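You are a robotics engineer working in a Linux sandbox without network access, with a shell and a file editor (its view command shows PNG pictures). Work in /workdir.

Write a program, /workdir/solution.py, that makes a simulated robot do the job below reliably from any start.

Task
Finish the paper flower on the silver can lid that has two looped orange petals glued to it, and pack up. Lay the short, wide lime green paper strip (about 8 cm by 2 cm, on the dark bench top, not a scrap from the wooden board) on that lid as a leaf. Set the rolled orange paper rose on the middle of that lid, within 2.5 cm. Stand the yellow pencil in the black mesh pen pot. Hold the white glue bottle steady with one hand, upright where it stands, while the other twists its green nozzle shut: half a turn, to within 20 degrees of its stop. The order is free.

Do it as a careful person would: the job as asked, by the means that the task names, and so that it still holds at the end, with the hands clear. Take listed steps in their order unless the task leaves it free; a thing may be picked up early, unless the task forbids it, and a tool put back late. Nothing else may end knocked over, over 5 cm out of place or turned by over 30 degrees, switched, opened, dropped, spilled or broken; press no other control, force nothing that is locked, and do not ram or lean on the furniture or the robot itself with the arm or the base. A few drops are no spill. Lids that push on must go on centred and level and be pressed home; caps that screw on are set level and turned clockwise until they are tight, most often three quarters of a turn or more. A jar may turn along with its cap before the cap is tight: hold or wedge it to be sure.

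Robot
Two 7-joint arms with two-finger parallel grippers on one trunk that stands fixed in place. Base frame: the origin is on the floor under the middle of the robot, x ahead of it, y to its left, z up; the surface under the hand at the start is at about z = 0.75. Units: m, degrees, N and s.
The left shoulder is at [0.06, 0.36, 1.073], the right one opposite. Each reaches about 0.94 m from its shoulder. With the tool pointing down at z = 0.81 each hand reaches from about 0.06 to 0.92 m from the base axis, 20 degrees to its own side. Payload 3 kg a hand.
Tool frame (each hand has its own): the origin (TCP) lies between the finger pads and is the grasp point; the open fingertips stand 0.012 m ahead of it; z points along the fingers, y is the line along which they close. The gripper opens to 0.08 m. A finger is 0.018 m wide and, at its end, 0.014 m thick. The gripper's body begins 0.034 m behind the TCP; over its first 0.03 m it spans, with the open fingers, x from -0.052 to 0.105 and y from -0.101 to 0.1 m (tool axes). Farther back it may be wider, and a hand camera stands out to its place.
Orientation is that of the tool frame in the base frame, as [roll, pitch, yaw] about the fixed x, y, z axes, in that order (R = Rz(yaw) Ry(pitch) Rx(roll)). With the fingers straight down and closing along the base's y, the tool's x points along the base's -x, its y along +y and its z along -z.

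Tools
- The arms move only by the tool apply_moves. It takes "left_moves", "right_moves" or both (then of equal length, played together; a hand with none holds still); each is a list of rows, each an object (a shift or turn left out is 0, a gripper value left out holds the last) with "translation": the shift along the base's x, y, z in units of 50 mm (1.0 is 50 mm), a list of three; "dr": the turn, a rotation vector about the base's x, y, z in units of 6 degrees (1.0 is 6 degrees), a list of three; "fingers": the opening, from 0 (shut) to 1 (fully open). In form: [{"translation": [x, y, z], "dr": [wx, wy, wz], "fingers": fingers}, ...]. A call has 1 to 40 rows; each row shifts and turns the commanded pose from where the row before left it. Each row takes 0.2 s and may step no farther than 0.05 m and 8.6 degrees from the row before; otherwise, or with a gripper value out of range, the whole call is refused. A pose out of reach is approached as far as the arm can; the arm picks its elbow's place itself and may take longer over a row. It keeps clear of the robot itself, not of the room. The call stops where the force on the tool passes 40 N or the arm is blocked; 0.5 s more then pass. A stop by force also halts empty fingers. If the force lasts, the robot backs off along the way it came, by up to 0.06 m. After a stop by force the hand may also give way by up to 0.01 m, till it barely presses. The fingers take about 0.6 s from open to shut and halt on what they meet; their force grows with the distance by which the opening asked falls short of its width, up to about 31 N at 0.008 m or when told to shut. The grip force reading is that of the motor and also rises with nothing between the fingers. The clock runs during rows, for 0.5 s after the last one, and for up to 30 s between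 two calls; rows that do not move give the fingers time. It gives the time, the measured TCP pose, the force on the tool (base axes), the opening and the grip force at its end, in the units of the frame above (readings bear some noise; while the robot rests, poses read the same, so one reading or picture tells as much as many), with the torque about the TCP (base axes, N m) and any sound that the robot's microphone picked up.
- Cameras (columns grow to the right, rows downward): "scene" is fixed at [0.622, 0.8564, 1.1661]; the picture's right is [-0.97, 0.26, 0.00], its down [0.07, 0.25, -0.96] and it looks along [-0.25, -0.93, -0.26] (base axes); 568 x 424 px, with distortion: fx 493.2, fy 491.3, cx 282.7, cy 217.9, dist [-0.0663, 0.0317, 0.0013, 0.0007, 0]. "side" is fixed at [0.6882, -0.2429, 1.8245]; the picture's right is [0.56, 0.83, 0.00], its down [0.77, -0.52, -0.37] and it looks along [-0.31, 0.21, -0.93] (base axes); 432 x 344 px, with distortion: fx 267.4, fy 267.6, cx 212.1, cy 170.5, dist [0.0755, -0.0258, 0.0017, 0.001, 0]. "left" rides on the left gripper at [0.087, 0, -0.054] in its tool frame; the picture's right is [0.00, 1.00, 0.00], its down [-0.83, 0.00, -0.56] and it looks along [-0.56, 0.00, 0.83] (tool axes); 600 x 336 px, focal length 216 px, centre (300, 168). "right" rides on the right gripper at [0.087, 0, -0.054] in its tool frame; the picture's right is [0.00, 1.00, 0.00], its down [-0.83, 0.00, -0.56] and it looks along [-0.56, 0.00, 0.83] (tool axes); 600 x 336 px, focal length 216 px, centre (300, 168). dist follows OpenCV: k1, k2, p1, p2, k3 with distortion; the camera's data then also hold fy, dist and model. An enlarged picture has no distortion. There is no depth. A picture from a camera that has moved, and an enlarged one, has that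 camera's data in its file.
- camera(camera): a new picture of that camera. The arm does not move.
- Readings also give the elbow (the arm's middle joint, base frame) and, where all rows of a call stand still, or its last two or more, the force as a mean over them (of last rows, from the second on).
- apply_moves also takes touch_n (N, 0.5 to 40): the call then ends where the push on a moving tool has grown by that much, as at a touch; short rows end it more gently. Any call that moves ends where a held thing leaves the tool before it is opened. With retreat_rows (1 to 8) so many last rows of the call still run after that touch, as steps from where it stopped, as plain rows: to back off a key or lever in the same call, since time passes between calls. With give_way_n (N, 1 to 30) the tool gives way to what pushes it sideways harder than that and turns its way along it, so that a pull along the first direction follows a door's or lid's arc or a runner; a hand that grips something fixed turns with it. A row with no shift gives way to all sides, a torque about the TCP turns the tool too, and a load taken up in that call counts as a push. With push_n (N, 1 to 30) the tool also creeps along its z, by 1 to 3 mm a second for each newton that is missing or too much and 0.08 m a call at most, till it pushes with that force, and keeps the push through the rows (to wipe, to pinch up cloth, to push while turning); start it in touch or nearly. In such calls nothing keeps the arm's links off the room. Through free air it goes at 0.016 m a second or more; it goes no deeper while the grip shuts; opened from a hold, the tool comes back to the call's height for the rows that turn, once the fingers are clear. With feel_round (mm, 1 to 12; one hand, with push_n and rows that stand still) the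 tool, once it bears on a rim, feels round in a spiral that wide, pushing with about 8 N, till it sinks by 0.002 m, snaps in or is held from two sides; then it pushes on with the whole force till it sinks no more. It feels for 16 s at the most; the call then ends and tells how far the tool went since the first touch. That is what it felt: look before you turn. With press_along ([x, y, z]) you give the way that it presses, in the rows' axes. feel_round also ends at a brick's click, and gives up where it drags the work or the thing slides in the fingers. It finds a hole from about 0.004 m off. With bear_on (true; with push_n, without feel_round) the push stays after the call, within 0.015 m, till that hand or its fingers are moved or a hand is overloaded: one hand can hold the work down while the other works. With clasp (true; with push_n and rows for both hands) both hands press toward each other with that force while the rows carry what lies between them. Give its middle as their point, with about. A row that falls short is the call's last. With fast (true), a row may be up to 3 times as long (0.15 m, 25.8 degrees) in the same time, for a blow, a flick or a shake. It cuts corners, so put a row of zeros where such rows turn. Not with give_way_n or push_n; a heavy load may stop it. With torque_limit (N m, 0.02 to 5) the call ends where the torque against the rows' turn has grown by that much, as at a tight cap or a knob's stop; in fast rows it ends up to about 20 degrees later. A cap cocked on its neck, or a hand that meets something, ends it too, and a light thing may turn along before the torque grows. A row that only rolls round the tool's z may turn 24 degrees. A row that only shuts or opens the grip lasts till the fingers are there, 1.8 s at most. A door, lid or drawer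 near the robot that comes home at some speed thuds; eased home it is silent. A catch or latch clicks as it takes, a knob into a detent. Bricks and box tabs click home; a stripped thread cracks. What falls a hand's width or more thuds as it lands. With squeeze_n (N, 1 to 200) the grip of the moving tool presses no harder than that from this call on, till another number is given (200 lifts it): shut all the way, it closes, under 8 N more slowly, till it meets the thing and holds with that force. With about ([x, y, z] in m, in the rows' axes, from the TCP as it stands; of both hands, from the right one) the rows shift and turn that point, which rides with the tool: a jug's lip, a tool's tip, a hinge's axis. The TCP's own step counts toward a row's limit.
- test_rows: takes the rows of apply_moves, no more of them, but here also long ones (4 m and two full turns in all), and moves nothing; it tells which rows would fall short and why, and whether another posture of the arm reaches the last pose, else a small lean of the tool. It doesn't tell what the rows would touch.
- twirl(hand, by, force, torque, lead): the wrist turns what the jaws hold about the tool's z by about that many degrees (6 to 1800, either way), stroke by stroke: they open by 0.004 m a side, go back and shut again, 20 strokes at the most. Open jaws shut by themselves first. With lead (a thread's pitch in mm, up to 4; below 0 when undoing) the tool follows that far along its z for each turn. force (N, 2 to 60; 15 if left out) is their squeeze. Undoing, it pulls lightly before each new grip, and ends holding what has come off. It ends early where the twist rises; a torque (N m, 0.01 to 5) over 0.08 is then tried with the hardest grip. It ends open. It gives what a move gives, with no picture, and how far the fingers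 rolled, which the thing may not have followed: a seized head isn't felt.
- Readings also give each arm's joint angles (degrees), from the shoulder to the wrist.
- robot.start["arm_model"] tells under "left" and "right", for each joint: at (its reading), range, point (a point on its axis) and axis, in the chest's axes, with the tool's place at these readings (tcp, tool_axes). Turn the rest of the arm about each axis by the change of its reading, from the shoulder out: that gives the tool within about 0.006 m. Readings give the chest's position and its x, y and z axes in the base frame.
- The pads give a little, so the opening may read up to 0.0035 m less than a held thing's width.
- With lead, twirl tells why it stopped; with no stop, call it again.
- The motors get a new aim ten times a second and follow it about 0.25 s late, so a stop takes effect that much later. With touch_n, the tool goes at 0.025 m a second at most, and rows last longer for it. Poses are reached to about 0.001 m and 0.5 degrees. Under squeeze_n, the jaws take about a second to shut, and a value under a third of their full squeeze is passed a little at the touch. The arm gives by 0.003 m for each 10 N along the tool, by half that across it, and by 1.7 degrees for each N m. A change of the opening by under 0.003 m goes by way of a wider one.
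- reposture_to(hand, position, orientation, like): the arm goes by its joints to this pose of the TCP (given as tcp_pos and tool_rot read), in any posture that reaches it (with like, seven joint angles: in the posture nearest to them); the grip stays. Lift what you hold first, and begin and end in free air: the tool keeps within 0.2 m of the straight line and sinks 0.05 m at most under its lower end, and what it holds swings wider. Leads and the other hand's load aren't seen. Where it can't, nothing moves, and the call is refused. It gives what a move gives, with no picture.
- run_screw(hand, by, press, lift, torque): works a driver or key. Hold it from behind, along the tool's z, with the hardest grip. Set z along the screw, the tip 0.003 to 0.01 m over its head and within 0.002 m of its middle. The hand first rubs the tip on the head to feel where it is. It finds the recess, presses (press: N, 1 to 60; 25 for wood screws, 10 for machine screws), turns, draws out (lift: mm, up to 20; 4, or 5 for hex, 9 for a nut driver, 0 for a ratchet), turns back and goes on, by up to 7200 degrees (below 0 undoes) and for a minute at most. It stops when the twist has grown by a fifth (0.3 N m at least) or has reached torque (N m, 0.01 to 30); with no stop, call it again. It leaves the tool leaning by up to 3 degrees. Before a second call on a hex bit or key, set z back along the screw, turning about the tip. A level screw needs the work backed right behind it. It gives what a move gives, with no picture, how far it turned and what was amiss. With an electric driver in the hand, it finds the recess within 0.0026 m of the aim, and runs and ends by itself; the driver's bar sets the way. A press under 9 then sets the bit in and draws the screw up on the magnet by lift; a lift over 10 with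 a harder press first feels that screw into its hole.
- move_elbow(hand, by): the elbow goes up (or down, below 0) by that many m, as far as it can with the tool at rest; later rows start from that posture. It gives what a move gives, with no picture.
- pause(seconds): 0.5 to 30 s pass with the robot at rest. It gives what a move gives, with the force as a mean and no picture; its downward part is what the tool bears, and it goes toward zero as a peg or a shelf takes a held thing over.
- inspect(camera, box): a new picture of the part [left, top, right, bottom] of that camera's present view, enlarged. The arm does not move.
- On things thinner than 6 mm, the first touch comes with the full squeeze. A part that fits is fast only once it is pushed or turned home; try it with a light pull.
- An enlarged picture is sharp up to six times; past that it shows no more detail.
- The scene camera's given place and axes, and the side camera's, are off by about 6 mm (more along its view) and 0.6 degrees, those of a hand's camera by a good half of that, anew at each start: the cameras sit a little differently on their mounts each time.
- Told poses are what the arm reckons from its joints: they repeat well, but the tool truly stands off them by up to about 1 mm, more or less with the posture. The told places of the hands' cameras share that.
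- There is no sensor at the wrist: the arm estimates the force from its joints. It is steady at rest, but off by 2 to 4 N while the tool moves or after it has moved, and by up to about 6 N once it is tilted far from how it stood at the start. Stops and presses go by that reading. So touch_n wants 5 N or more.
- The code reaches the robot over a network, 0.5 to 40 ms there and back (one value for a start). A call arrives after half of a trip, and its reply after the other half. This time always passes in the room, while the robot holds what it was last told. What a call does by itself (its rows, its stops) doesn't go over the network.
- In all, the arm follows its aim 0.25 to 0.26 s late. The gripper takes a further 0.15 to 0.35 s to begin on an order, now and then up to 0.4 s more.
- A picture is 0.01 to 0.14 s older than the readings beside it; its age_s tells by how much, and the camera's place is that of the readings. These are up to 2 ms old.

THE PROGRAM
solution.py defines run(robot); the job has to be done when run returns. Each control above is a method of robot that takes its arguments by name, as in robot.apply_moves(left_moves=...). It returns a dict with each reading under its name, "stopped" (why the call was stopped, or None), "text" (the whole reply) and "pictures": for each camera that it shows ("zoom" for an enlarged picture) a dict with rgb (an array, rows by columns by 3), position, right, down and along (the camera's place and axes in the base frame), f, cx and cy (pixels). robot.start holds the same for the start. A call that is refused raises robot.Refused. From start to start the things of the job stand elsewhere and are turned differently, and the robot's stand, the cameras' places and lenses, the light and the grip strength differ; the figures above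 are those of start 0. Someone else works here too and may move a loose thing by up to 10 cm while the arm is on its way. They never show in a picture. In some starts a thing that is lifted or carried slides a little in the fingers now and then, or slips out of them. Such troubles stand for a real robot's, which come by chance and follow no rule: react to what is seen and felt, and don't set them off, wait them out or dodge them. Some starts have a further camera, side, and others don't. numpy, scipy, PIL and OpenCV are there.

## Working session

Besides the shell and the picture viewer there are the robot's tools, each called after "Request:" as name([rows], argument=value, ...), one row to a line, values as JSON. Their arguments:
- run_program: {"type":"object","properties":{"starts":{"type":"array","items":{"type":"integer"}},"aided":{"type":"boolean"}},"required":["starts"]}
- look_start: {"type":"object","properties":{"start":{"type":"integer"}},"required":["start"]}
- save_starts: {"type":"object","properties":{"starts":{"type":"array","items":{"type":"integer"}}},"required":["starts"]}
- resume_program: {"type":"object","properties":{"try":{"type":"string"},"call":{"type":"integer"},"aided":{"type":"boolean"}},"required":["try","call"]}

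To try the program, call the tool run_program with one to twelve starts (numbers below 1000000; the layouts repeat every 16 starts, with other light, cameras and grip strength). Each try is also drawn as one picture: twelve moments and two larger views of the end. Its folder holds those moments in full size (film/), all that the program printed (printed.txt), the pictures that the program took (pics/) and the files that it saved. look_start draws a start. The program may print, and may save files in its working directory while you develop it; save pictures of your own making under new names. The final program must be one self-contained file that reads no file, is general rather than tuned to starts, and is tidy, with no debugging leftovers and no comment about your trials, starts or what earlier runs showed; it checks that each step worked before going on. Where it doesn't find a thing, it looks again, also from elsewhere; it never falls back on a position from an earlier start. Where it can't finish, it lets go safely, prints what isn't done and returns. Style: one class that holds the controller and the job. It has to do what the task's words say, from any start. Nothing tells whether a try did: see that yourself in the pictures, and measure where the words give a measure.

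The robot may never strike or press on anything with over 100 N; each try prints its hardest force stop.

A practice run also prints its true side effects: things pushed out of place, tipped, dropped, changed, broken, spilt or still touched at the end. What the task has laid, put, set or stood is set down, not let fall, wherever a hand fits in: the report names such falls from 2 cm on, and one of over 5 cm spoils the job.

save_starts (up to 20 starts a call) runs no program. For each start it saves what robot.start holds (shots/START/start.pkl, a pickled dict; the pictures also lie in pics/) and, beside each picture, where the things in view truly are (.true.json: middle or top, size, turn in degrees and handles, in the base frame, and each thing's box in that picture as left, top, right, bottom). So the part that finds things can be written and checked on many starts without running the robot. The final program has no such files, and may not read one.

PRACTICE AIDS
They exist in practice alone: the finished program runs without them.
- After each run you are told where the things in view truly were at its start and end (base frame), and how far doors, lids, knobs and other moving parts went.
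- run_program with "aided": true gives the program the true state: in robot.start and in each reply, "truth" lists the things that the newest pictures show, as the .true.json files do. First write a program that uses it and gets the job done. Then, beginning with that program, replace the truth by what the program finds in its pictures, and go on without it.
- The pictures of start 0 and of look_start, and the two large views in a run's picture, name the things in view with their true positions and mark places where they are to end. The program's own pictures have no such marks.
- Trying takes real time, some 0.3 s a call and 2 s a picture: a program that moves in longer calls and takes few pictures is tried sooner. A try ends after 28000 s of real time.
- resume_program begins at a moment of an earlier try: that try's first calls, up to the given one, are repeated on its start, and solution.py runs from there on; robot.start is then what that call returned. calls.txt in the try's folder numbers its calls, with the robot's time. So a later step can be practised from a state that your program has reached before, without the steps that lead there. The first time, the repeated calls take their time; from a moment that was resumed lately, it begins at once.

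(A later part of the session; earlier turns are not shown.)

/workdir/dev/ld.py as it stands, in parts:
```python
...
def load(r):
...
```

```bash
cd /workdir && cat solution.py | sed -n 1,520p
```

```text
"""Finish the paper flower, stand the pencil in its pot and twist the glue bottle shut.

Units are metres and degrees, in the base frame.
A station is a tool pose [x, y, z, yaw, lean]. At yaw 0 and lean 0 the fingers point down and close
along y, with the camera on the robot's side; a negative lean raises the camera.
A place is where a thing stands: [x, y, height of what it stands on, direction].
"""
from contextlib import suppress
from itertools import product

import cv2
import numpy as np
from scipy import ndimage
from scipy.spatial.transform import Rotation

HANDS = ("left", "right")
OTHER = {"left": "right", "right": "left"}
SIDE = {"left": 1.0, "right": -1.0}

BENCH, BOARD = 0.75, 0.79
BENCH_EDGE = 0.2
WORK_AREA = np.array([[0.12, -0.66], [0.98, 0.66]])
TRAVEL = 1.08
CARRYING_HEIGHTS = (0.87, 0.94)
PENCIL_SLOPE = 68
VOXEL = 0.01
ATTEMPTS = 8

# Sizes of the things; heights are taken from what they stand on.
STRIP_LENGTH, STRIP_WIDTH = 0.083, 0.019
PINCH_OFFSET, PINCH_GAP = 0.018, 0.015
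LID_RADIUS, LID_HEIGHT = 0.0465, 0.002
ROSE_RADIUS, ROSE_HEIGHT = 0.027, 0.023
ROSE_PLAY = 0.0035  # left under the rose when the fingers open: pressed down, it would push the strip aside
PENCIL_LENGTH, PENCIL_RADIUS = 0.17, 0.0033
POT_RADIUS, POT_HEIGHT = 0.04, 0.098
BOTTLE_WIDTH, BOTTLE_DEPTH, BOTTLE_HEIGHT = 0.054, 0.028, 0.15
SHOULDER_HEIGHT, COLLAR_HEIGHT, WING_HEIGHT = 0.087, 0.119, 0.129
# The hand, in the tool frame.
FINGERTIP = 0.0125
OPEN = 0.08
ARM_RADIUS = 0.06
CAMERA = np.array([0.0866, 0.0, -0.0542])
# Edges of an open finger that show against its pad and the background: two ends, number of samples.
FINGER_EDGES = (
    ([0.009, 0.049, 0.0048], [0.009, 0.0491, -0.0052], 6),
    ([0.0075, 0.0466, -0.0078], [-0.007, 0.0479, -0.0064], 6),
    ([0.009, 0.0426, 0.0086], [0.009, 0.0484, 0.0085], 4),
    ([-0.009, 0.0492, -0.0054], [-0.009, 0.0444, -0.006], 4),
    ([0.009, 0.0533, 0.0088], [0.009, 0.0507, 0.0089], 2),
)
EASY_POSTURE = np.array([0.0, -10.0, 0.0, 115.0, 0.0, 80.0, -45.0])

# Stations of the left hand; the right hand's are their mirror images.
PARK = [0.3, 0.56, 1.2, 30.0, 0.0]
SURVEY = [[0.46, 0.22, 1.13, 0.0, -34.0], [0.6, 0.1, 1.13, 0.0, -34.0], [0.66, 0.2, 1.08, -70.0, -10.0]]
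SECOND_SURVEY = [[0.42, 0.05, 1.1, -35.0, -25.0], [0.58, 0.0, 1.1, -15.0, -5.0], [0.42, 0.38, 1.1, 0.0, -25.0]]


class PaperFlowerJob:
    """Eyes, arms and the job. A step that goes wrong raises RuntimeError and is begun anew."""

    def __init__(self, robot):
        self.robot = robot
        self.readings = dict(robot.start)
        self.random = np.random.default_rng(0)
        self.first_shots = [self.shot(hand, robot.start["pictures"][hand]) for hand in HANDS]
        self.camera_shift = {}
        self.colour_gain = {}
        self.board = self.scraps = self.free_space = None
        self.places = {}
        self.parked = set()
        self.gripping = set()
        self.tried = []
        self.way_back = None
        self.lifted = set()
        self.set_down = set()
        self.wings_when_open = None
        self.nozzle_turn = 0.0

    # ------------------------------------------------------------------ the job

    def run(self):
        leaf = "lay the strip on the lid", self.lay_strip
        steps = [
            ("twist the glue nozzle shut", self.shut_glue),
            ("stand the pencil in the pot", self.stand_pencil),
            leaf,
            ("set the rose on the lid", self.set_rose),
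            leaf,  # once more, to see that the rose has left the strip in place
            ("take the hands away", lambda: [self.park(hand) for hand in HANDS]),
        ]
        done = {what: self.attempt(what, step) for what, step in steps}
        undone = [what for what in done if not done[what]]
        print("Not done: " + "; ".join(undone) if undone else "All done.")

    def attempt(self, what, step):
        """Try a step until it has checked its own result, letting go safely after each setback."""
        self.tried = []
        for _ in range(ATTEMPTS):
            try:
                self.survey()
                step()
                return True
            except (RuntimeError, self.robot.Refused) as setback:
                print(f"Could not yet {what}: {setback}")
                self.let_go()
        return False

    def shut_glue(self):
        self.locate("bottle")
        self.read_nozzle(self.look_down_on("bottle"))
        if self.nozzle_turn > 168:
            return
        holder, angle, flip = self.plan_glue()
        twister = OTHER[holder]
        for station in self.holding(holder, angle)[:2]:
            self.move(holder, station, gap=OPEN)
        self.begin([(twister, angle, flip)], self.twisting, 0.034, "bottle", beside=self.joints(holder))
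        self.move(twister, self.twisting(twister, angle, flip)[0], gap=0.034)
        self.read_nozzle(self.confirm("bottle", twister))
        self.move(holder, *self.holding(holder, angle)[1:], step=0.012)
        width = BOTTLE_DEPTH if abs(self.nearest(angle, 0, 180)) < 45 else BOTTLE_WIDTH
        if abs(self.grip(holder, 12) - width) > 0.007:
            raise RuntimeError("the hand does not have the bottle")
        unturned = self.find_wings(twister) + self.nozzle_turn
        for _ in range(4):
            self.stroke(twister, angle, flip)
            self.nozzle_turn = self.nearest(unturned - self.find_wings(twister), self.nozzle_turn + 50, 180)
            if self.nozzle_turn > 173:
                break
        self.step_off_strip(holder)
        self.withdraw(holder, rise=False)
        self.move(twister, self.twisting(twister, angle, flip)[0])
        self.read_nozzle(self.confirm("bottle", twister))
        self.park(twister)
        self.withdraw(holder)
        if self.nozzle_turn < 168:
            raise RuntimeError("the nozzle is short of its stop")

    def holding(self, _hand, angle):
        """The way to a level grip on the bottle's body, at an angle to its wide side."""
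        x, y, _, axis = self.places["bottle"]
        ahead = self.heading(axis + angle)
        grip = [x, y] - 0.003 * abs(np.cos(np.radians(angle))) * ahead
        pose = [axis + angle + 180, -84]
        return [[*(grip - 0.06 * ahead), BENCH + 0.2, *pose], [*(grip - 0.06 * ahead), BENCH + 0.062, *pose],
                [*grip, BENCH + 0.057, *pose]]

    def twisting(self, _hand, angle, flip):
        """A look at the nozzle and one clockwise stroke on it that clears the holding hand's camera."""
        x, y, _, axis = self.places["bottle"]
        yaw, half = axis + angle + 180 + flip, min(47, (188 - self.nozzle_turn) / 2)
        above, grip = BENCH + 0.205, BENCH + WING_HEIGHT + 0.006
        return [self.overhead([x, y], BENCH + 0.31, yaw), [x, y, above, yaw + half, 0],
                [x, y, grip, yaw + half, 0], [x, y, grip, yaw - half, 0], [x, y, above, yaw - half, 0]]

    def plan_glue(self):
        """Choose the holding hand and its side together with the twisting hand's stroke, and bring it in."""
        plans = []
        holds = [(hand, side + skew) for hand, side, skew in product(HANDS, range(0, 360, 90), (0, -12, 12))]
        for cost, (holder, angle), postures in self.rank(holds, self.holding, OPEN, "bottle", each=1):
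            twists = [(OTHER[holder], angle, flip) for flip in (0, 180)]
            cost += abs(self.nearest(angle, 0, 90)) / 8
            for more, (_, _, flip), _ in self.rank(twists, self.twisting, 0.034, "bottle", beside=postures[-1], each=1):
                plans.append((cost + more + flip / 90, holder, angle, flip))
        if not plans:
            raise RuntimeError("there is no room for both hands at the bottle")
        _, holder, angle, flip = min(plans)
        self.begin([(holder, angle)], self.holding, OPEN, "bottle")
        return holder, angle, flip

    def stroke(self, hand, angle, flip):
        look, above, first, last, away = self.twisting(hand, angle, flip)
        self.move(hand, above, gap=0.034)
        self.move(hand, first, step=0.015)
        if not 0.011 < self.grip(hand, 10) < 0.023:
            raise RuntimeError("the fingers do not have the nozzle")
        self.move(hand, last, turn=5)
        self.release(hand, 0.034)
        self.move(hand, away, look)

    def read_nozzle(self, view):
        """Note the free bottle's exact place and how far its nozzle has turned on it."""
        middle, axis, wings = self.measure_bottle(view)
        axis = self.nearest(axis, self.places["bottle"][3], 180)
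        self.places["bottle"] = np.array([*middle, BENCH, axis])
        if self.wings_when_open is None:
            self.wings_when_open = axis - wings
        self.nozzle_turn = self.nearest(axis - wings - self.wings_when_open, self.nozzle_turn + 50, 180)

    def find_wings(self, hand):
        """Note the held bottle's exact place, and tell the direction of its nozzle's wings."""
        middle, _, wings = self.measure_bottle(self.confirm("bottle", hand))
        self.places["bottle"][:2] = middle
        return wings

    def step_off_strip(self, hand):
        """If the held bottle stands on the strip, set it down right beside it."""
        if "strip" not in self.places:
            return
        strip = self.places["strip"]
        axes = self.heading(strip[3] + np.array([0, 90]))
        feet = np.array([middle - strip[:2] for name, middle, *_ in self.solids() if name == "bottle"]) @ axes.T
        clear = np.array([STRIP_LENGTH, STRIP_WIDTH]) / 2 + BOTTLE_DEPTH / 2
        if (np.abs(feet) < clear).all(1).any():
            side = np.copysign(1, feet[:, 1].sum())
            shift = side * (clear[1] + 0.005 - min(side * feet[:, 1])) * axes[1]
            way = self.station(hand) + [[0, 0, 0.004, 0, 0], [*shift, 0.004, 0, 0], [*shift, 0, 0, 0]]
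            self.move(hand, *way, step=0.002)
            self.places["bottle"][:2] += shift

    def lay_strip(self):
        """Pinch a pleat into one end of the strip, and lay the flat end where the rose will rest on it."""
        self.locate("lid")
        if "strip" in self.set_down and self.leaf_shows(self.look_down_on("lid")):
            return
        self.locate("strip")
        offsets = (PINCH_OFFSET, -PINCH_OFFSET)
        if "strip" in self.lifted:
            offsets = (self.find_pleat(self.look_down_on("strip")),)
        # Where the pleat goes on the lid: radius, bearing from the petals, and the way the flat end points.
        if "rose" in self.set_down:
            spots = [(0.043, 180 + 22 * side, 90 * side) for side in (1, -1)]
        else:
            spots = [(0.033, 180 + swing, swing + skew) for swing, skew in product((-45, -20, 20, 45), (-20, 20))]

        def route(_hand, offset, across, height, spot):
            """The way down to the lid is slanted, so that a drooping end trails instead of folding under."""
            (x, y, level, axis), lid = self.places["strip"], self.places["lid"]
            pinch = [x, y] + offset * self.heading(axis)
            goal = lid[:2] + spot[0] * self.heading(lid[3] + spot[1])
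            tip, low = goal + 0.045 * self.heading(lid[3] + spot[2]), BOARD + LID_HEIGHT + FINGERTIP
            start = [axis + across + 180 * (offset > 0), 0]
            end = [self.nearest(lid[3] + spot[2] + across, start[0]), 0]
            return [[*pinch, level + 0.18, *start], [*pinch, level + 0.055, *start],
                    [*pinch, level + FINGERTIP, *start], [*pinch, height, *start], [*lid[:2], max(height, 0.91), *end],
                    [*tip, low + 0.058, *end], [*goal, low + 0.022, *end], [*goal, low, *end]]

        options = list(product(HANDS, offsets, (90, -90), CARRYING_HEIGHTS, spots))
        room = self.room_to_pinch(self.places["strip"])
        if room < 0.008 or (room < 0.03 and not self.rank(options, route, PINCH_GAP, "strip")):
            self.drag_strip_free()
        option = self.approach("strip", options, route, PINCH_GAP)
        hand, stations = option[0], route(*option)
        self.touch_down(hand, stations[2])
        self.apply(hand, [{}, {}], push_n=7)
        if self.grip(hand, 200) < 0.0006:
            self.apply(hand, [{"translation": [0, 0, 0.1]}])
            raise RuntimeError("the pinch missed the strip")
        self.carry("strip", hand, stations[2:5], 0.0005)
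        self.aim_at("lid", hand)
        self.move(hand, *route(*option)[4:7], step=0.012)
        self.touch_down(hand, route(*option)[7])
        self.apply(hand, [{"translation": [0, 0, 0.03]}])
        self.put_down("strip", hand, 0.01)
        if not self.leaf_shows(self.look_at_lid(hand)):
            raise RuntimeError("the strip does not lie on the lid")

    def room_to_pinch(self, strip):
        x, y, level, axis = strip
        pinches = np.array([[*([x, y] + offset * self.heading(axis)), level + FINGERTIP, axis + across, 0]
                            for offset, across in product((PINCH_OFFSET, -PINCH_OFFSET), (90, -90))])
        return self.room(self.placed(self.hand_points(), pinches)).min(-1).max()

    def drag_strip_free(self):
        """Slide the strip away by one end, under the shut fingertips, where a neighbour leaves no room."""
        def pull(end, swing):
            return 0.11 * self.heading(self.places["strip"][3] + end + swing)

        def route(_hand, end, swing, yaw, lean):
            x, y, level, axis = self.places["strip"]
            press = [x, y] + 0.03 * self.heading(axis + end)
            goal = press + pull(end, swing)
            z = level + self.tip_depth(lean)
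            return [[*press, z + 0.17, yaw, lean], [*press, z + 0.05, yaw, lean], [*press, z, yaw, lean],
                    [*goal, z, yaw, lean], [*goal, z + 0.17, yaw, lean]]

        goals = {way: self.places["strip"] + [*pull(*way), 0, 0] for way in product((0, 180), (0, -40, 40))}
        ways = [way for way, goal in goals.items() if goal[0] > BENCH_EDGE + 0.05 and self.room_to_pinch(goal) > 0.02]
        options = [(hand, *way, yaw, lean) for hand, way, yaw, lean in product(HANDS, ways, range(0, 360, 30), (0, 25))]
        option = self.begin(options, route, 0.0, "strip")
        hand, stations = option[0], route(*option)
        self.move(hand, *stations[:2], gap=0.0)
        self.touch_down(hand, stations[2])
        goal = [*stations[3][:2], *self.station(hand)[2:]]
        self.apply(hand, self.rows(hand, [goal], 0.006, 5), push_n=4, press_along=[0, 0, -1])
        self.move(hand, stations[4])
        self.withdraw(hand)
        self.places["strip"] = goals[option[1:3]]
        self.look_down_on("strip")
        if self.room_to_pinch(self.places["strip"]) < 0.008:
            raise RuntimeError("the strip is still hemmed in")

    def set_rose(self):
        self.locate("lid", "rose")
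        if "rose" in self.lifted:
            self.right_rose()
        if "rose" in self.set_down and self.distance("rose", "lid") < 0.018:
            return

        def route(_hand, yaw, lean, height, flip):
            (x, y, level, _), lid = self.places["rose"], self.places["lid"]
            goal, grip = lid[:2] + 0.002 * self.heading(lid[3]), self.tip_depth(lean) + 0.0035
            start, end = [yaw, lean], [self.nearest(lid[3] + flip, yaw), lean]
            return [[x, y, level + 0.17, *start], [x, y, level + 0.07, *start], [x, y, level + grip, *start],
                    [x, y, height, *start], [*goal, max(height, 0.91), *end],
                    [*goal, BOARD + 0.06, *end], [*goal, BOARD + LID_HEIGHT + grip + ROSE_PLAY, *end]]

        options = product(HANDS, range(0, 360, 30), (0, 20), CARRYING_HEIGHTS, (0, 180))
        option = self.approach("rose", options, route, OPEN)
        hand, stations = option[0], route(*option)
        if self.lower(hand, stations[2], gently=0.022) or not 0.035 < self.grip(hand, 5) < 0.062:
            raise RuntimeError("the fingers do not have the rose")
        self.carry("rose", hand, stations[2:5], 0.03)
        self.aim_at("lid", hand)
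        self.move(hand, *route(*option)[4:6], step=0.02)
        self.lower(hand, route(*option)[6])
        self.put_down("rose", hand, self.gap(hand) + 0.016)
        view = self.look_at_lid(hand)
        if not self.update("rose", [view], self.places["lid"][:2]) or self.distance("rose", "lid") > 0.018:
            raise RuntimeError("the rose is not on the middle of the lid")
        if self.tipped_rose(view):
            raise RuntimeError("the rose lies on its side")

    def right_rose(self):
        """If the rose lies on its side, push its top with the shut fingertips till it rolls onto its base."""
        tipped = self.tipped_rose(self.look_down_on("rose"))
        if not tipped:
            return
        (middle, direction), level = tipped, self.places["rose"][2]
        start, end = middle + np.outer([-0.04, 0.015], self.heading(direction))

        def route(_hand, yaw):
            return [[*start, level + 0.17, yaw, 0], [*start, level + 0.049, yaw, 0],
                    [*end, level + 0.049, yaw, 0], [*end, level + 0.17, yaw, 0]]

        hand, yaw = self.begin(product(HANDS, direction + np.arange(0, 360, 90)), route, 0.0, "rose")
        above, before, behind, away = route(hand, yaw)
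        self.move(hand, above, gap=0.0)
        self.lower(hand, before)
        self.move(hand, behind, step=0.003)
        self.move(hand, away)
        self.places["rose"][:2] = end
        if self.tipped_rose(self.look_down_on("rose")):
            raise RuntimeError("the rose still lies on its side")

    def look_at_lid(self, hand):
        x, y, _, yaw, lean = self.station(hand)
        self.move(hand, [x, y, BOARD + 0.18, yaw, lean])
        return self.confirm("lid", hand)

    def stand_pencil(self):
        self.locate("pot")
        if "pencil" in self.lifted and self.pencil_in_pot():
            return
        self.locate("pencil")

        def foot(lean, offset):
            """Where the pencil's far end is in the tool frame, when it is picked up that way."""
            reach = [PENCIL_LENGTH / 2 + offset, 0, PENCIL_RADIUS - self.tip_depth(lean)]
            return self.orientation([0, 0, 0, 0, lean]).T @ reach

        def load(_hand, _flip, _turn, lean, offset):
            return np.linspace(0, foot(lean, offset), 8)

        def route(_hand, flip, turn, lean, offset):
            (x, y, _, axis), pot = self.places["pencil"], self.places["pot"]
            start, end = [axis + flip, lean], [axis + flip + turn, lean - PENCIL_SLOPE]
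            grip = [x, y] - offset * self.heading(start[0])
            goal = [*(pot[:2] + 0.014 * self.heading(end[0])), BENCH + 0.009]
            goal -= self.orientation([0, 0, 0, *end]) @ foot(lean, offset)
            return [[*grip, BENCH + 0.19, *start], [*grip, BENCH + 0.07, *start],
                    [*grip, BENCH + self.tip_depth(lean) + 0.0005, *start], [*grip, BENCH + 0.2, *start],
                    [*(goal[:2] + 0.15 * self.heading(end[0])), goal[2] + 0.17, *end],
                    [*goal[:2], goal[2] + 0.13, *end], [*goal, *end]]

        for leans in ((12, -15), (27,)):  # the steep lean only where a neighbour is in the way
            options = list(product(HANDS, (0, 180), range(-150, 151, 50), leans, (0.042, 0.062)))
            if self.rank(options, route, 0.03, "pencil", load):
                break
        option = self.approach("pencil", options, route, 0.03, load)
        hand, stations = option[0], route(*option)
        self.lower(hand, stations[2])
        if not 0.002 < self.grip(hand, 25) < 0.01:
            raise RuntimeError("the fingers do not have the pencil")
        self.carry("pencil", hand, stations[2:5], 0.002)
        self.aim_at("pot", hand)
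        self.move(hand, route(*option)[5], step=0.025)
        self.lower(hand, route(*option)[6])
        self.put_down("pencil", hand, 0.03)
        if not self.pencil_in_pot():
            raise RuntimeError("the pencil does not stand in the pot")

    def pencil_in_pot(self):
        """Seen from two sides, the pencil has to be inside the pot and to stick out of it."""
        views = [self.look_down_on("pot")]
        hand = views[0]["hand"]
        here = self.station(hand)
        for bearing in (here[3] + 60, here[3] - 60):
            self.move(hand, here + [*(0.07 * self.heading(bearing + 180)), 0, 0, 0])
            views.append(self.look(hand))
        middle = self.places["pot"][:2]
        grid = self.grid(middle - 0.07, middle + 0.07, 0.001)
        radius = np.linalg.norm(grid - middle, axis=-1)

        def crosses(z, within):
            yellow = [cv2.dilate(self.level_map(view, "yellow", grid, z), self.disc(2)) for view in views]
            return np.min(yellow, axis=0)[radius < within].max() > 0.5

        return crosses(BENCH + POT_HEIGHT - 0.01, POT_RADIUS) and crosses(BENCH + POT_HEIGHT + 0.01, 0.06)

    # ------------------------------------------------------------------ picking and placing

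    def look_down_on(self, name):
        """Bring a camera right above a thing and correct its place."""
        def route(_hand, yaw):
            return [self.overhead(self.places[name][:2], BENCH + 0.32, yaw)]

        for _ in range(2):
            before = self.places[name][:2]
            hand, yaw = self.begin(product(HANDS, range(0, 360, 30)), route, OPEN)
            self.move(hand, *route(hand, yaw), gap=OPEN)
            view = self.confirm(name, hand, slack=0.15)
            if np.linalg.norm(self.places[name][:2] - before) < 0.015:
                break
        return view

    def approach(self, name, options, route, gap, load=None):
        """Choose a way to carry a thing and go to just above it, looking again while coming near."""
        option = self.begin(options, route, gap, name, load)
        for leg in (0, 1):
            self.move(option[0], route(*option)[leg], gap=gap)
            self.confirm(name, option[0])
        return option

    def carry(self, name, hand, stations, least_gap):
        """Take a gripped thing from the first station along the others."""
        self.lifted.add(name)
        self.set_down.discard(name)
        self.way_back = name, hand, stations[1], self.station(hand), least_gap
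        self.move(hand, stations[1], step=0.015)
        self.move(hand, *stations[2:], step=0.025)
        if self.gap(hand) < least_gap:
            raise RuntimeError(f"the {name} slipped out of the fingers")

    def aim_at(self, name, hand):
        """Correct the place of the goal of a carried thing, from higher up if it does not show."""
        for _ in range(2):
            if self.update(name, [self.look(hand)], self.places[name][:2]):
                return
            self.move(hand, self.station(hand) + [0, 0, 0.1, 0, 0], step=0.02)
        del self.places[name]
        raise RuntimeError(f"the {name} is not where it was")

    def put_down(self, name, hand, gap):
        self.release(hand, gap)
        self.way_back = None
        self.set_down.add(name)
        self.places.pop(name, None)
        self.back_off(hand)

    def let_go(self):
        """Put back what is being carried, and take both hands away empty, the upper one first."""
        if self.way_back:
            name, hand, above, origin, least_gap = self.way_back
            self.way_back = None
            self.places.pop(name, None)
            if self.gap(hand) >= least_gap:
                with suppress(RuntimeError, self.robot.Refused):
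                    self.move(hand, self.station(hand) + [0, 0, 0.1, 0, 0], above)
                    self.lower(hand, origin)
        for hand in sorted(HANDS, key=lambda each: -self.position(each)[2]):
            with suppress(RuntimeError, self.robot.Refused):
                self.park(hand)

    def distance(self, first, second):
        return np.linalg.norm(self.places[first][:2] - self.places[second][:2])

    # ------------------------------------------------------------------ moving

    def position(self, hand):
        return np.array(self.readings[hand + "_tcp_pos"])

    def rotation(self, hand):
        return Rotation.from_euler("xyz", self.readings[hand + "_tool_rot"], degrees=True).as_matrix()

    def gap(self, hand):
        return self.readings[hand + "_finger_gap"]

    def joints(self, hand):
        return np.array(self.readings[hand + "_joint angles"])

    def station(self, hand):
        tool = self.rotation(hand)
        yaw = np.degrees(np.arctan2(-tool[0, 1], tool[1, 1]))
        lean = np.degrees(np.arctan2(tool[:2, 2] @ self.heading(yaw), -tool[2, 2]))
        return np.array([*self.position(hand), yaw, lean])

    def rows(self, hand, stations, step, turn):
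        """The rows that lead from where the hand is through the stations."""
        rows, last, tool = [], self.station(hand), self.rotation(hand)
        for station in stations:
            station = np.array([*station[:3], self.nearest(station[3], last[3]), station[4]])
            change = station - last
            count = int(max(np.linalg.norm(change[:3]) / step, np.linalg.norm(change[3:]) / turn)) + 1
            for following in self.orientation(np.linspace(last, station, count + 1)[1:]):
                spin = Rotation.from_matrix(following @ tool.T).as_rotvec(degrees=True)
                rows.append({"translation": (change[:3] / count / 0.05).tolist(), "dr": (spin / 6).tolist()})
                tool = following
            last = station
        return rows

    def apply(self, hand, rows, **options):
        """Play rows. True if an awaited touch ended them; any other stop is a setback."""
        self.parked.discard(hand)
        for first in range(0, len(rows), 40):
            reply = self.robot.apply_moves(**{hand + "_moves": rows[first:first + 40]}, **options)
            self.readings.update(reply)
            if reply["stopped"] and "touch_n" in options and "as was asked" in reply["stopped"]:
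```

```bash
cd /workdir && cat solution.py | sed -n 520,900p
```

```text
            if reply["stopped"] and "touch_n" in options and "as was asked" in reply["stopped"]:
                return True
            if reply["stopped"]:
                raise RuntimeError(reply["stopped"])
        return False

    def move(self, hand, *stations, gap=None, step=0.035, turn=7):
        rows = self.rows(hand, stations, step, turn)
        if gap is not None:
            rows[0]["fingers"] = gap / OPEN
            rows += [{}] * (4 - len(rows))
        self.apply(hand, rows)
        if np.linalg.norm(self.position(hand) - stations[-1][:3]) > 0.006:
            raise RuntimeError(f"the {hand} hand fell short")

    def lower(self, hand, station, beyond=0.0, gently=0.008):
        """Go down to a station, the last stretch gently; a touch near it ends the way. True at a touch."""
        self.move(hand, np.add(station, [0, 0, gently, 0, 0]), step=0.012)
        goal = np.subtract(station, [0, 0, beyond, 0, 0])
        for _ in range(3):
            if not self.apply(hand, self.rows(hand, [goal], 0.0014, 5), touch_n=5.5):
                return False
            if self.position(hand)[2] < station[2] + 0.003:
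                break
        return True

    def touch_down(self, hand, station):
        if not self.lower(hand, station, 0.006) or self.position(hand)[2] > station[2] + 0.004:
            raise RuntimeError("the fingertips did not meet the surface where it should be")

    def grip(self, hand, force):
        self.gripping.add(hand)
        self.apply(hand, [{"fingers": 0.0}] * 2, squeeze_n=force)
        return self.gap(hand)

    def release(self, hand, gap):
        self.apply(hand, [{"fingers": min(gap / OPEN, 1.0)}])
        self.gripping.discard(hand)

    def back_off(self, hand):
        """Draw the fingers straight back from what was between them."""
        self.move(hand, self.station(hand) - [*(0.06 * self.rotation(hand)[:, 2]), 0, 0], step=0.015)

    def withdraw(self, hand, rise=True):
        """Open the hand, draw it back and take it up towards travelling height, as far as the arm goes."""
        if hand in self.gripping:
            self.release(hand, self.gap(hand) + 0.016)
            self.back_off(hand)
        here = self.station(hand)
        if rise and here[2] < TRAVEL - 0.01:
            way = [[*here[:2], max(here[2], 0.95), *here[3:]], self.aloft(hand, here)]
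            self.apply(hand, self.rows(hand, way, 0.035, 7))

    def reposture(self, hand, station, posture):
        self.withdraw(hand)
        self.parked.discard(hand)
        angles = Rotation.from_matrix(self.orientation(station)).as_euler("xyz", degrees=True)
        reply = self.robot.reposture_to(hand=hand, position=[float(value) for value in station[:3]],
                                        orientation=angles.tolist(), like=posture.tolist())
        self.readings.update(reply)
        if reply["stopped"]:
            raise RuntimeError(reply["stopped"])

    def park(self, hand):
        if hand not in self.parked:
            station = np.array([self.mirrored(PARK, hand)])
            self.reposture(hand, station[0], self.solve(hand, station, EASY_POSTURE[None], 40)[0][0])
            self.parked.add(hand)

    def begin(self, options, route, gap, target=None, load=None, beside=None):
        """Take the best of the options whose route the arm can follow, and go up to its beginning."""
        for _, option, postures in self.rank(options, route, gap, target, load, beside)[:8]:
            hand, stations = option[0], route(*option)
            self.tried.append((target, option))
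            if beside is None:
                self.park(OTHER[hand])
            try:
                self.reposture(hand, self.aloft(hand, stations[0]), postures[0])
            except self.robot.Refused:
                with suppress(self.robot.Refused):
                    self.park(hand)
                continue
            trial = self.robot.test_rows(**{hand + "_moves": self.rows(hand, stations, 0.1, 25)})
            if f"{hand} hand would fall short" not in trial:
                return option
        raise RuntimeError("no hand has a clear way there")

    # ------------------------------------------------------------------ planning

    @staticmethod
    def heading(angle):
        return np.stack([np.cos(np.radians(angle)), np.sin(np.radians(angle))], -1)

    @staticmethod
    def nearest(angle, reference, period=360):
        return reference + (angle - reference + period / 2) % period - period / 2

    @staticmethod
    def mirrored(station, hand):
        return np.multiply(station, [1, SIDE[hand], 1, SIDE[hand], 1])

    @staticmethod
    def orientation(stations):
        stations = np.asarray(stations, float)
        turns = Rotation.from_euler("ZY", stations[..., 3:].reshape(-1, 2) * [1, -1], degrees=True)
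        return (turns.as_matrix() * [-1, 1, -1]).reshape(stations.shape[:-1] + (3, 3))

    @staticmethod
    def tip_depth(lean):
        """How far the fingertips reach below the TCP."""
        return FINGERTIP * np.cos(np.radians(lean)) + 0.009 * abs(np.sin(np.radians(lean)))

    def overhead(self, point, height, yaw):
        """The station that has the camera at a height right above a point."""
        pose = [yaw, -14]
        return [*([*point, height] - self.orientation([0, 0, 0, *pose]) @ CAMERA), *pose]

    def shoulder(self, hand):
        return np.array(self.robot.start["arm_model"][hand]["point"][0][:2])

    def aloft(self, hand, station):
        """The station at travelling height above another, shifted where the arm would be stretched or folded."""
        reach = station[:2] - self.shoulder(hand)
        point = self.shoulder(hand) + reach * np.clip(1, *(np.array([0.34, 0.62]) / np.linalg.norm(reach)))
        return np.array([*point, max(TRAVEL, station[2]), *station[3:]])

    def forward(self, hand, postures):
        """TCP, tool axes, joint points and joint axes for a batch of postures."""
        model, chest = self.robot.start["arm_model"][hand], self.robot.start
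        turn = np.tile(np.transpose(chest["chest axes"]), (len(postures), 1, 1))
        shift = np.tile(chest["chest position"], (len(postures), 1))
        points, axes = [], []
        for point, axis, angles in zip(model["point"], model["axis"], np.radians(postures - model["at"]).T):
            points.append(turn @ point + shift)
            axes.append(turn @ axis)
            turn = turn @ Rotation.from_rotvec(np.outer(angles, axis)).as_matrix()
            shift = points[-1] - turn @ point
        tool = turn @ np.transpose(model["tool_axes"])
        return turn @ model["tcp"] + shift, tool, np.stack(points, 1), np.stack(axes, 1)

    def solve(self, hand, stations, postures, rounds):
        """Move each posture to its station by damped least squares; also gives what is left to go."""
        low, high = np.transpose(self.robot.start["arm_model"][hand]["range"]) + [[3], [-3]]
        tools = self.orientation(stations)
        for _ in range(rounds):
            tcp, tool, points, axes = self.forward(hand, postures)
            spin = Rotation.from_matrix(tools @ tool.transpose(0, 2, 1)).as_rotvec()
            error = np.concatenate([stations[:, :3] - tcp, 0.3 * spin], 1)
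            effect = np.concatenate([np.cross(axes, tcp[:, None] - points), 0.3 * axes], 2)
            damped = effect.transpose(0, 2, 1) @ effect + 0.001 * np.eye(6)
            change = np.degrees(effect @ np.linalg.solve(damped, error[..., None]))[..., 0]
            change /= np.maximum(1, np.abs(change).max(1, keepdims=True) / 20)
            postures = np.clip(postures + change, low, high)
        return postures, np.linalg.norm(error, axis=1)

    def arm_points(self, hand, postures):
        """The middles of balls that cover the forearm and the wrist."""
        tcp, tool, points, _ = self.forward(hand, postures)
        return np.stack([*np.linspace(points[:, 3], points[:, 4], 6), tcp - 0.2 * tool[:, :, 2]], 1)

    @staticmethod
    def hand_points():
        """Points on the gripper's body, its box, its camera and the wrist, in the tool frame."""
        span = np.linspace(-0.102, 0.102, 13)
        body = [*product((-0.019, 0, 0.019), span, (-0.037,)), *product((-0.019, 0.019), span, (-0.07,)),
                *product((-0.025, 0.025), span, (-0.1, -0.135))]
        box = list(product((-0.035, -0.052), (-0.016, 0, 0.016), (-0.048, -0.083)))
        camera = [(x, y, z) for y in (-0.02, 0, 0.02)
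                  for x, z in ((0.098, -0.052), (0.11, -0.071), (0.075, -0.067), (0.048, -0.08))]
        wrist = [(0.045 * np.cos(angle), 0.045 * np.sin(angle), z)
                 for angle in np.radians(range(0, 360, 30)) for z in (-0.11, -0.16, -0.21)]
        return np.array(body + box + camera + wrist)

    @staticmethod
    def finger_points(gap):
        return np.array([(x, side * (gap / 2 + y), z) for x in (-0.009, 0.009) for side in (1, -1)
                         for y, z in ((0, FINGERTIP), (0.014, FINGERTIP), (0.026, -0.025))])

    def placed(self, points, stations):
        """Points of the tool frame in the base frame, for each station."""
        return stations[..., None, :3] + points @ np.swapaxes(self.orientation(stations), -1, -2)

    def solids(self):
        """Upright cylinders around the known things: name, middle, radius and top."""
        shapes = {
            "bottle": [(-0.013, 0.015, 0.1), (0.013, 0.015, 0.1), (0, BOTTLE_DEPTH / 2, BOTTLE_HEIGHT)],
            "pot": [(0, POT_RADIUS + 0.001, POT_HEIGHT)],
            "rose": [(0, ROSE_RADIUS, ROSE_HEIGHT)],
            "lid": [(0.045, 0.02, 0.026)],
            "pencil": [(along, 0.005, 2 * PENCIL_RADIUS) for along in np.linspace(-0.08, 0.08, 11)],
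        }
        if "pencil" in self.set_down and "pencil" not in self.places:
            shapes["pot"].append((0, 0.062, 0.15))
        for name, (x, y, level, direction) in self.places.items():
            for along, radius, height in shapes.get(name, ()):
                yield name, [x, y] + along * self.heading(direction), radius, level + height

    def room(self, points, ignore=()):
        """How far each point is from the bench and the known things."""
        room = np.full(points.shape[:-1], 1.0) if "bench" in ignore else points[..., 2] - BENCH
        for name, middle, radius, top in self.solids():
            if name not in ignore:
                aside = np.hypot(points[..., 0] - middle[0], points[..., 1] - middle[1]) - radius
                room = np.minimum(room, np.hypot(np.maximum(aside, 0), np.maximum(points[..., 2] - top, 0)))
        return room

    def clutter_room(self, points):
        """How far each point is from whatever else may stand about."""
        if self.free_space is None:
            return points[..., 2] - BENCH
        top = BENCH + VOXEL * self.free_space.shape[2]
        return self.lookup(self.free_space, points) + np.maximum(points[..., 2] - top, 0)

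    @staticmethod
    def shortfall(value, ample):
        return np.maximum(1 - value / ample, 0) ** 2

    def hand_cost(self, path, gap, target, load):
        body = self.placed(self.hand_points(), path)
        ends = self.placed(np.array([*self.finger_points(gap), *load]), path)
        goal = ("pot",) if len(load) else ()
        room = min(self.room(body).min() + 0.002, self.room(ends, ("bench", target, *goal)).min() + 0.002)
        if room < 0.005:
            return np.inf
        ends[..., 2] = np.maximum(ends[..., 2], BOARD + 0.05)
        clutter = self.shortfall(self.clutter_room(np.concatenate([body, ends], 1)), 0.03).sum(1)
        return 4 * self.shortfall(room, 0.025) + 0.2 * clutter.max() + 0.2 * clutter.mean()

    def arm_costs(self, hand, paths, beside):
        """Follow each path from a random posture: what that costs, and the postures on the way."""
        low, high = np.transpose(self.robot.start["arm_model"][hand]["range"])
        low[3] = 30
        postures = EASY_POSTURE + self.random.normal(size=(len(paths), 7)) * [35, 25, 35, 20, 70, 40, 80]
        postures, _ = self.solve(hand, paths[:, 0], np.clip(postures, low, high), 40)
        way, costs = [], np.zeros(len(paths))
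        other_shoulder = self.shoulder(OTHER[hand])
        for stations in paths.transpose(1, 0, 2):
            postures, error = self.solve(hand, stations, postures, 4)
            balls = self.arm_points(hand, postures)
            room = self.room(balls).min(1) - ARM_RADIUS
            if beside is not None:
                other = self.arm_points(OTHER[hand], beside[None])[0]
                apart = np.linalg.norm(balls[:, :, None] - other, axis=-1).min((1, 2))
                room = np.minimum(room, apart - 2 * ARM_RADIUS)
            cost = (4 * self.shortfall(np.minimum(postures - low, high - postures).min(1), 35)
                    + 4 * self.shortfall(room, 0.06)
                    + 100 * self.shortfall(np.linalg.norm(balls[..., :2] - other_shoulder, axis=-1).min(1), 0.36)
                    + 4 * self.shortfall(self.clutter_room(balls).min(1), ARM_RADIUS + 0.04)
                    + np.mean(((postures - EASY_POSTURE)[:, :6] / 70) ** 2, axis=1))
            costs = np.maximum(costs, np.where((error < 0.003) & (room > 0), cost, np.inf))
            way.append(postures)
        return costs, np.stack(way, 1)

    def rank(self, options, route, gap, target=None, load=None, beside=None, each=2):
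        """The options that can be carried out, cheapest first: cost, option and the postures on its way."""
        options, ranked = list(options), []
        for hand in HANDS:
            ways = []
            for option in options:
                if option[0] == hand:
                    stations = np.array(route(*option), float)
                    stations = [self.aloft(hand, stations[0]), *stations]
                    path = np.concatenate([np.linspace(a, b, 8) for a, b in zip(stations, stations[1:])])
                    cost = (self.hand_cost(path, gap, target, load(*option) if load else ())
                            + 1.5 * self.tried.count((target, option)) + 0.03 * np.abs(path[:, 4]).mean()
                            + 0.5 * np.linalg.norm(np.diff(path[8:], axis=0) / [1, 1, 1, 300, 300], axis=1).sum())
                    if np.isfinite(cost):
                        ways.append((cost, option, path))
            if ways:
                seeds = max(4, 60 // len(ways))
                costs, postures = self.arm_costs(hand, np.repeat([way[2] for way in ways], seeds, 0), beside)
                for index, (cost, option, _) in enumerate(ways):
                    for seed in index * seeds + np.argsort(costs[index * seeds:(index + 1) * seeds])[:each]:
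                        if np.isfinite(costs[seed]):
                            ranked.append((cost + costs[seed], option, postures[seed]))
        return sorted(ranked, key=lambda entry: entry[0])

    # ------------------------------------------------------------------ pictures

    def shot(self, hand, picture=None):
        """A picture of a hand's camera, with the hand's pose and opening."""
        if picture is None:
            picture = self.robot.camera(camera=hand)["pictures"][hand]
        return {
            "hand": hand, "rgb": picture["rgb"], "f": picture["f"],
            "centre": np.array([picture["cx"], picture["cy"]]) - 0.5,
            "position": np.array(picture["position"]),
            "axes": np.array([picture["right"], picture["down"], picture["along"]]),
            "tcp": self.position(hand), "tool": self.rotation(hand), "gap": self.gap(hand),
        }

    def calibrate(self, hand, shots):
        """Find how the camera sits on its mount from the open fingers, and its colours from the bench."""
        axes = shots[0]["axes"] @ shots[0]["tool"]
        lens = dict(shots[0], position=CAMERA, axes=axes)
        points, normals = [], []
        for (first, last, count), side in product(FINGER_EDGES, (1, -1)):
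            edge = np.linspace(first, last, count) * [1, side, 1]
            pixels = self.project(lens, edge)
            along = (pixels[-1] - pixels[0]) / np.linalg.norm(pixels[-1] - pixels[0])
            points += list(edge)
            normals += [side * np.array([along[1], -along[0]])] * count
        points, normals = np.array(points), np.array(normals)
        shift = np.zeros(3)
        for step, count, blur in ((0.001, 11, 1.5), (0.0003, 4, 0.8), (0.0001, 3, 0.6)):
            shifts = shift + step * np.array(list(product(range(-count, count + 1), repeat=3)))
            pixels = self.project(lens, points - shifts[:, None])
            score = 0
            for shot in shots:
                grey = cv2.GaussianBlur(np.log(shot["rgb"].mean(2, dtype=np.float32) + 10), (0, 0), blur)
                contrast = self.sample(grey, pixels + blur * normals) - self.sample(grey, pixels - blur * normals)
                score = score + np.clip(contrast, -0.1, 0.6).mean(1)
            shift = shifts[np.argmax(score)]
        self.camera_shift[hand] = shift

        pixels = np.concatenate([shot["rgb"][:220].reshape(-1, 3) for shot in shots]).astype(np.float32)
        high, low = pixels.max(1), pixels.min(1)
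        bench = np.median(pixels[(low > 0.7 * high) & (high > 20) & (high < 115)], axis=0)
        self.colour_gain[hand] = (np.array([1.03, 1.0, 0.98]) / bench).astype(np.float32)

    def view(self, shot):
        """The shot with its camera's true place and a mask for each colour; the bench has brightness 1."""
        hand = shot["hand"]
        view = dict(shot, position=shot["position"] + shot["tool"] @ self.camera_shift[hand])
        rgb = cv2.GaussianBlur(shot["rgb"] * self.colour_gain[hand], (0, 0), 0.6)
        hue, tint, light = cv2.split(cv2.cvtColor(rgb, cv2.COLOR_RGB2HSV))
        valid = np.ones(hue.shape, np.uint8)
        for side in (1, -1):
            finger = np.array([[x, side * (shot["gap"] / 2 + y), z] for x in (-0.011, 0.011)
                               for y, z in ((-0.001, 0.013), (0.016, 0.013), (-0.001, -0.04), (0.03, -0.03))])
            outline = self.project(view, shot["tcp"] + finger @ shot["tool"].T)
            cv2.fillConvexPoly(valid, cv2.convexHull(outline.astype(np.int32)), 0)
        grey = light[(tint < 0.3) & (light < 2.5)]
        light /= np.clip(np.median(grey), 0.8, 1.8) if grey.size else 1
        masks = {
            "valid": valid,
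            "dark": (tint < 0.38) & (light < 2.0),
            "pale": (tint < 0.3) & (light > 1.4),
            "silver": (tint < 0.22) & (light > 0.8),
            "lime": (hue > 60) & (hue < 90) & (tint > 0.38) & (light > 1.3),
            "green": (hue > 90) & (hue < 175) & (tint > 0.35),
            "orange": (hue > 12) & (hue < 37) & (tint > 0.64),
            "amber": (hue + 100 * tint > 110) & (hue > 12) & (hue < 41) & (tint > 0.7),
            "yellow": (hue > 20) & (hue < 54) & (tint > 0.25) & (light > 1.25),
            "wood": (hue > 37) & (hue < 57) & (tint > 0.22) & (tint < 0.7) & (light > 1.0),
            "beige": (hue > 30) & (hue < 85) & (tint > 0.1) & (tint < 0.42) & (light > 1.2),
        }
        masks["orange"] |= masks["amber"]
        view.update({name: (mask * valid).astype(np.float32) for name, mask in masks.items()})
        view["light"] = np.log(light + 0.2)
        return view

    def look(self, hand):
        return self.view(self.shot(hand))

    def zoom(self, view, point, half_width):
        """An enlarged view of the surroundings of a point."""
        height, width = view["rgb"].shape[:2]
        depth = (point - view["position"]) @ view["axes"][2]
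        half = np.array([width / height, 1]) * half_width * view["f"] / depth
        middle = self.project(view, point)
        box = np.clip(np.r_[middle - half, middle + half], 0, [width, height] * 2)
        reply = self.robot.inspect(camera=view["hand"], box=[int(edge) for edge in box])
        return self.view(self.shot(view["hand"], reply["pictures"]["zoom"]))

    @staticmethod
    def project(view, points):
        local = (points - view["position"]) @ view["axes"].T
        return local[..., :2] / np.maximum(local[..., 2:], 1e-3) * view["f"] + view["centre"]

    @staticmethod
    def sample(image, pixels):
        return cv2.remap(image, pixels.astype(np.float32), None, cv2.INTER_LINEAR)

    @staticmethod
    def grid(low, high, step):
        """The x and y of the cells of a level map."""
        return np.stack(np.meshgrid(*[np.arange(a, b, step) for a, b in zip(low, high)], indexing="ij"), -1)

    @staticmethod
    def cell(grid):
```

```bash
cd /workdir && cat dev/sh.py; cat dev/ld.py; cat mk.sh; python3 - <<'E'
import json,cv2,numpy as np
d='runs/038_start1210/pics/'
ims=[]
def crop(n,p,r=45,s=5):
    im=cv2.imread(d+n+'.png'); j=json.load(open(d+n+'.json'))
    pos=np.array(j['position']); v=np.array(p)-pos
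    z=v@j['along']; u=j['cx']+j['f']*(v@j['right'])/z; w=j['cy']+j['f']*(v@j['down'])/z
    r=int(0.075*j['f']/z)
    c=cv2.getRectSubPix(im,(2*r,2*r),(float(u),float(w)))
    c=cv2.resize(c,(420,420),interpolation=cv2.INTER_CUBIC)
    cv2.putText(c,n,(5,20),0,0.6,(255,255,255),2)
    return c
print(json.load(open(d+'150_right.json')).keys())
a=[crop('130_right',[0.36,-0.2,0.75]),crop('141_right',[0.71,-0.119,0.8]),crop('150_right',[0.71,-0.119,0.8])]
b=[crop(n,[0.71,-0.119,0.8]) for n in('156_right','172_right','178_right')]
cv2.imwrite('dev/v1210.png',np.vstack([np.hstack(a),np.hstack(b)]))
E
```

```text
import sys,pickle,cv2,numpy as np
# usage: sh.py cols  run:n[:x0,y0,x1,y1] ...
ims=[];C={}
for a in sys.argv[2:]:
    r,n,*b=a.split(':')
    if r not in C: C[r]=pickle.load(open(f'runs/{r}/shots.pkl','rb'))['shots']
    s=[s for s in C[r] if s['n']==int(n)][0]; im=s['rgb'][...,::-1].copy()
    if b: x0,y0,x1,y1=map(int,b[0].split(',')); im=cv2.resize(im[y0:y1,x0:x1],(600,336),interpolation=cv2.INTER_CUBIC)
    cv2.putText(im,a,(3,12),0,.45,(0,255,255),1); ims.append(im)
c=int(sys.argv[1])
while len(ims)%c: ims.append(ims[0]*0)
cv2.imwrite('/tmp/a.png',np.vstack([np.hstack(ims[i:i+c]) for i in range(0,len(ims),c)]))
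import sys,pickle,types
sys.path.insert(0,'dev'); from vis import *
np.set_printoptions(precision=3,suppress=True,linewidth=200)
def load(r):
    d=pickle.load(open(f'runs/{r}/shots.pkl','rb')); J=PaperFlowerJob(types.SimpleNamespace(start=d['start'])); S=d['shots']
    first=J.first_shots+S[:4 if r<'015' else 6]
    for h in HANDS: J.calibrate(h,[s for s in first if s['hand']==h])
    V=[J.view(s) for s in first]; J.map_board(V); J.V=V
    def at(n):
        s=[s for s in S if s['n']==n][0]; J.places={k:v.copy() for k,v in s['places'].items()}; return J.view(s)
    return J,at,S
#!/bin/sh
cd /workdir; cat dev/src/*.py > dev/vis.py
if [ "$1" = final ]; then cp dev/vis.py solution.py; else cat dev/vis.py dev/hook.py > solution.py; [ -n "$1" ] && echo "ONLY=$1" >> solution.py; fi
python -m py_compile solution.py && rm -rf __pycache__
dict_keys(['position', 'right', 'down', 'along', 'f', 'cx', 'cy', 'age_s'])
```

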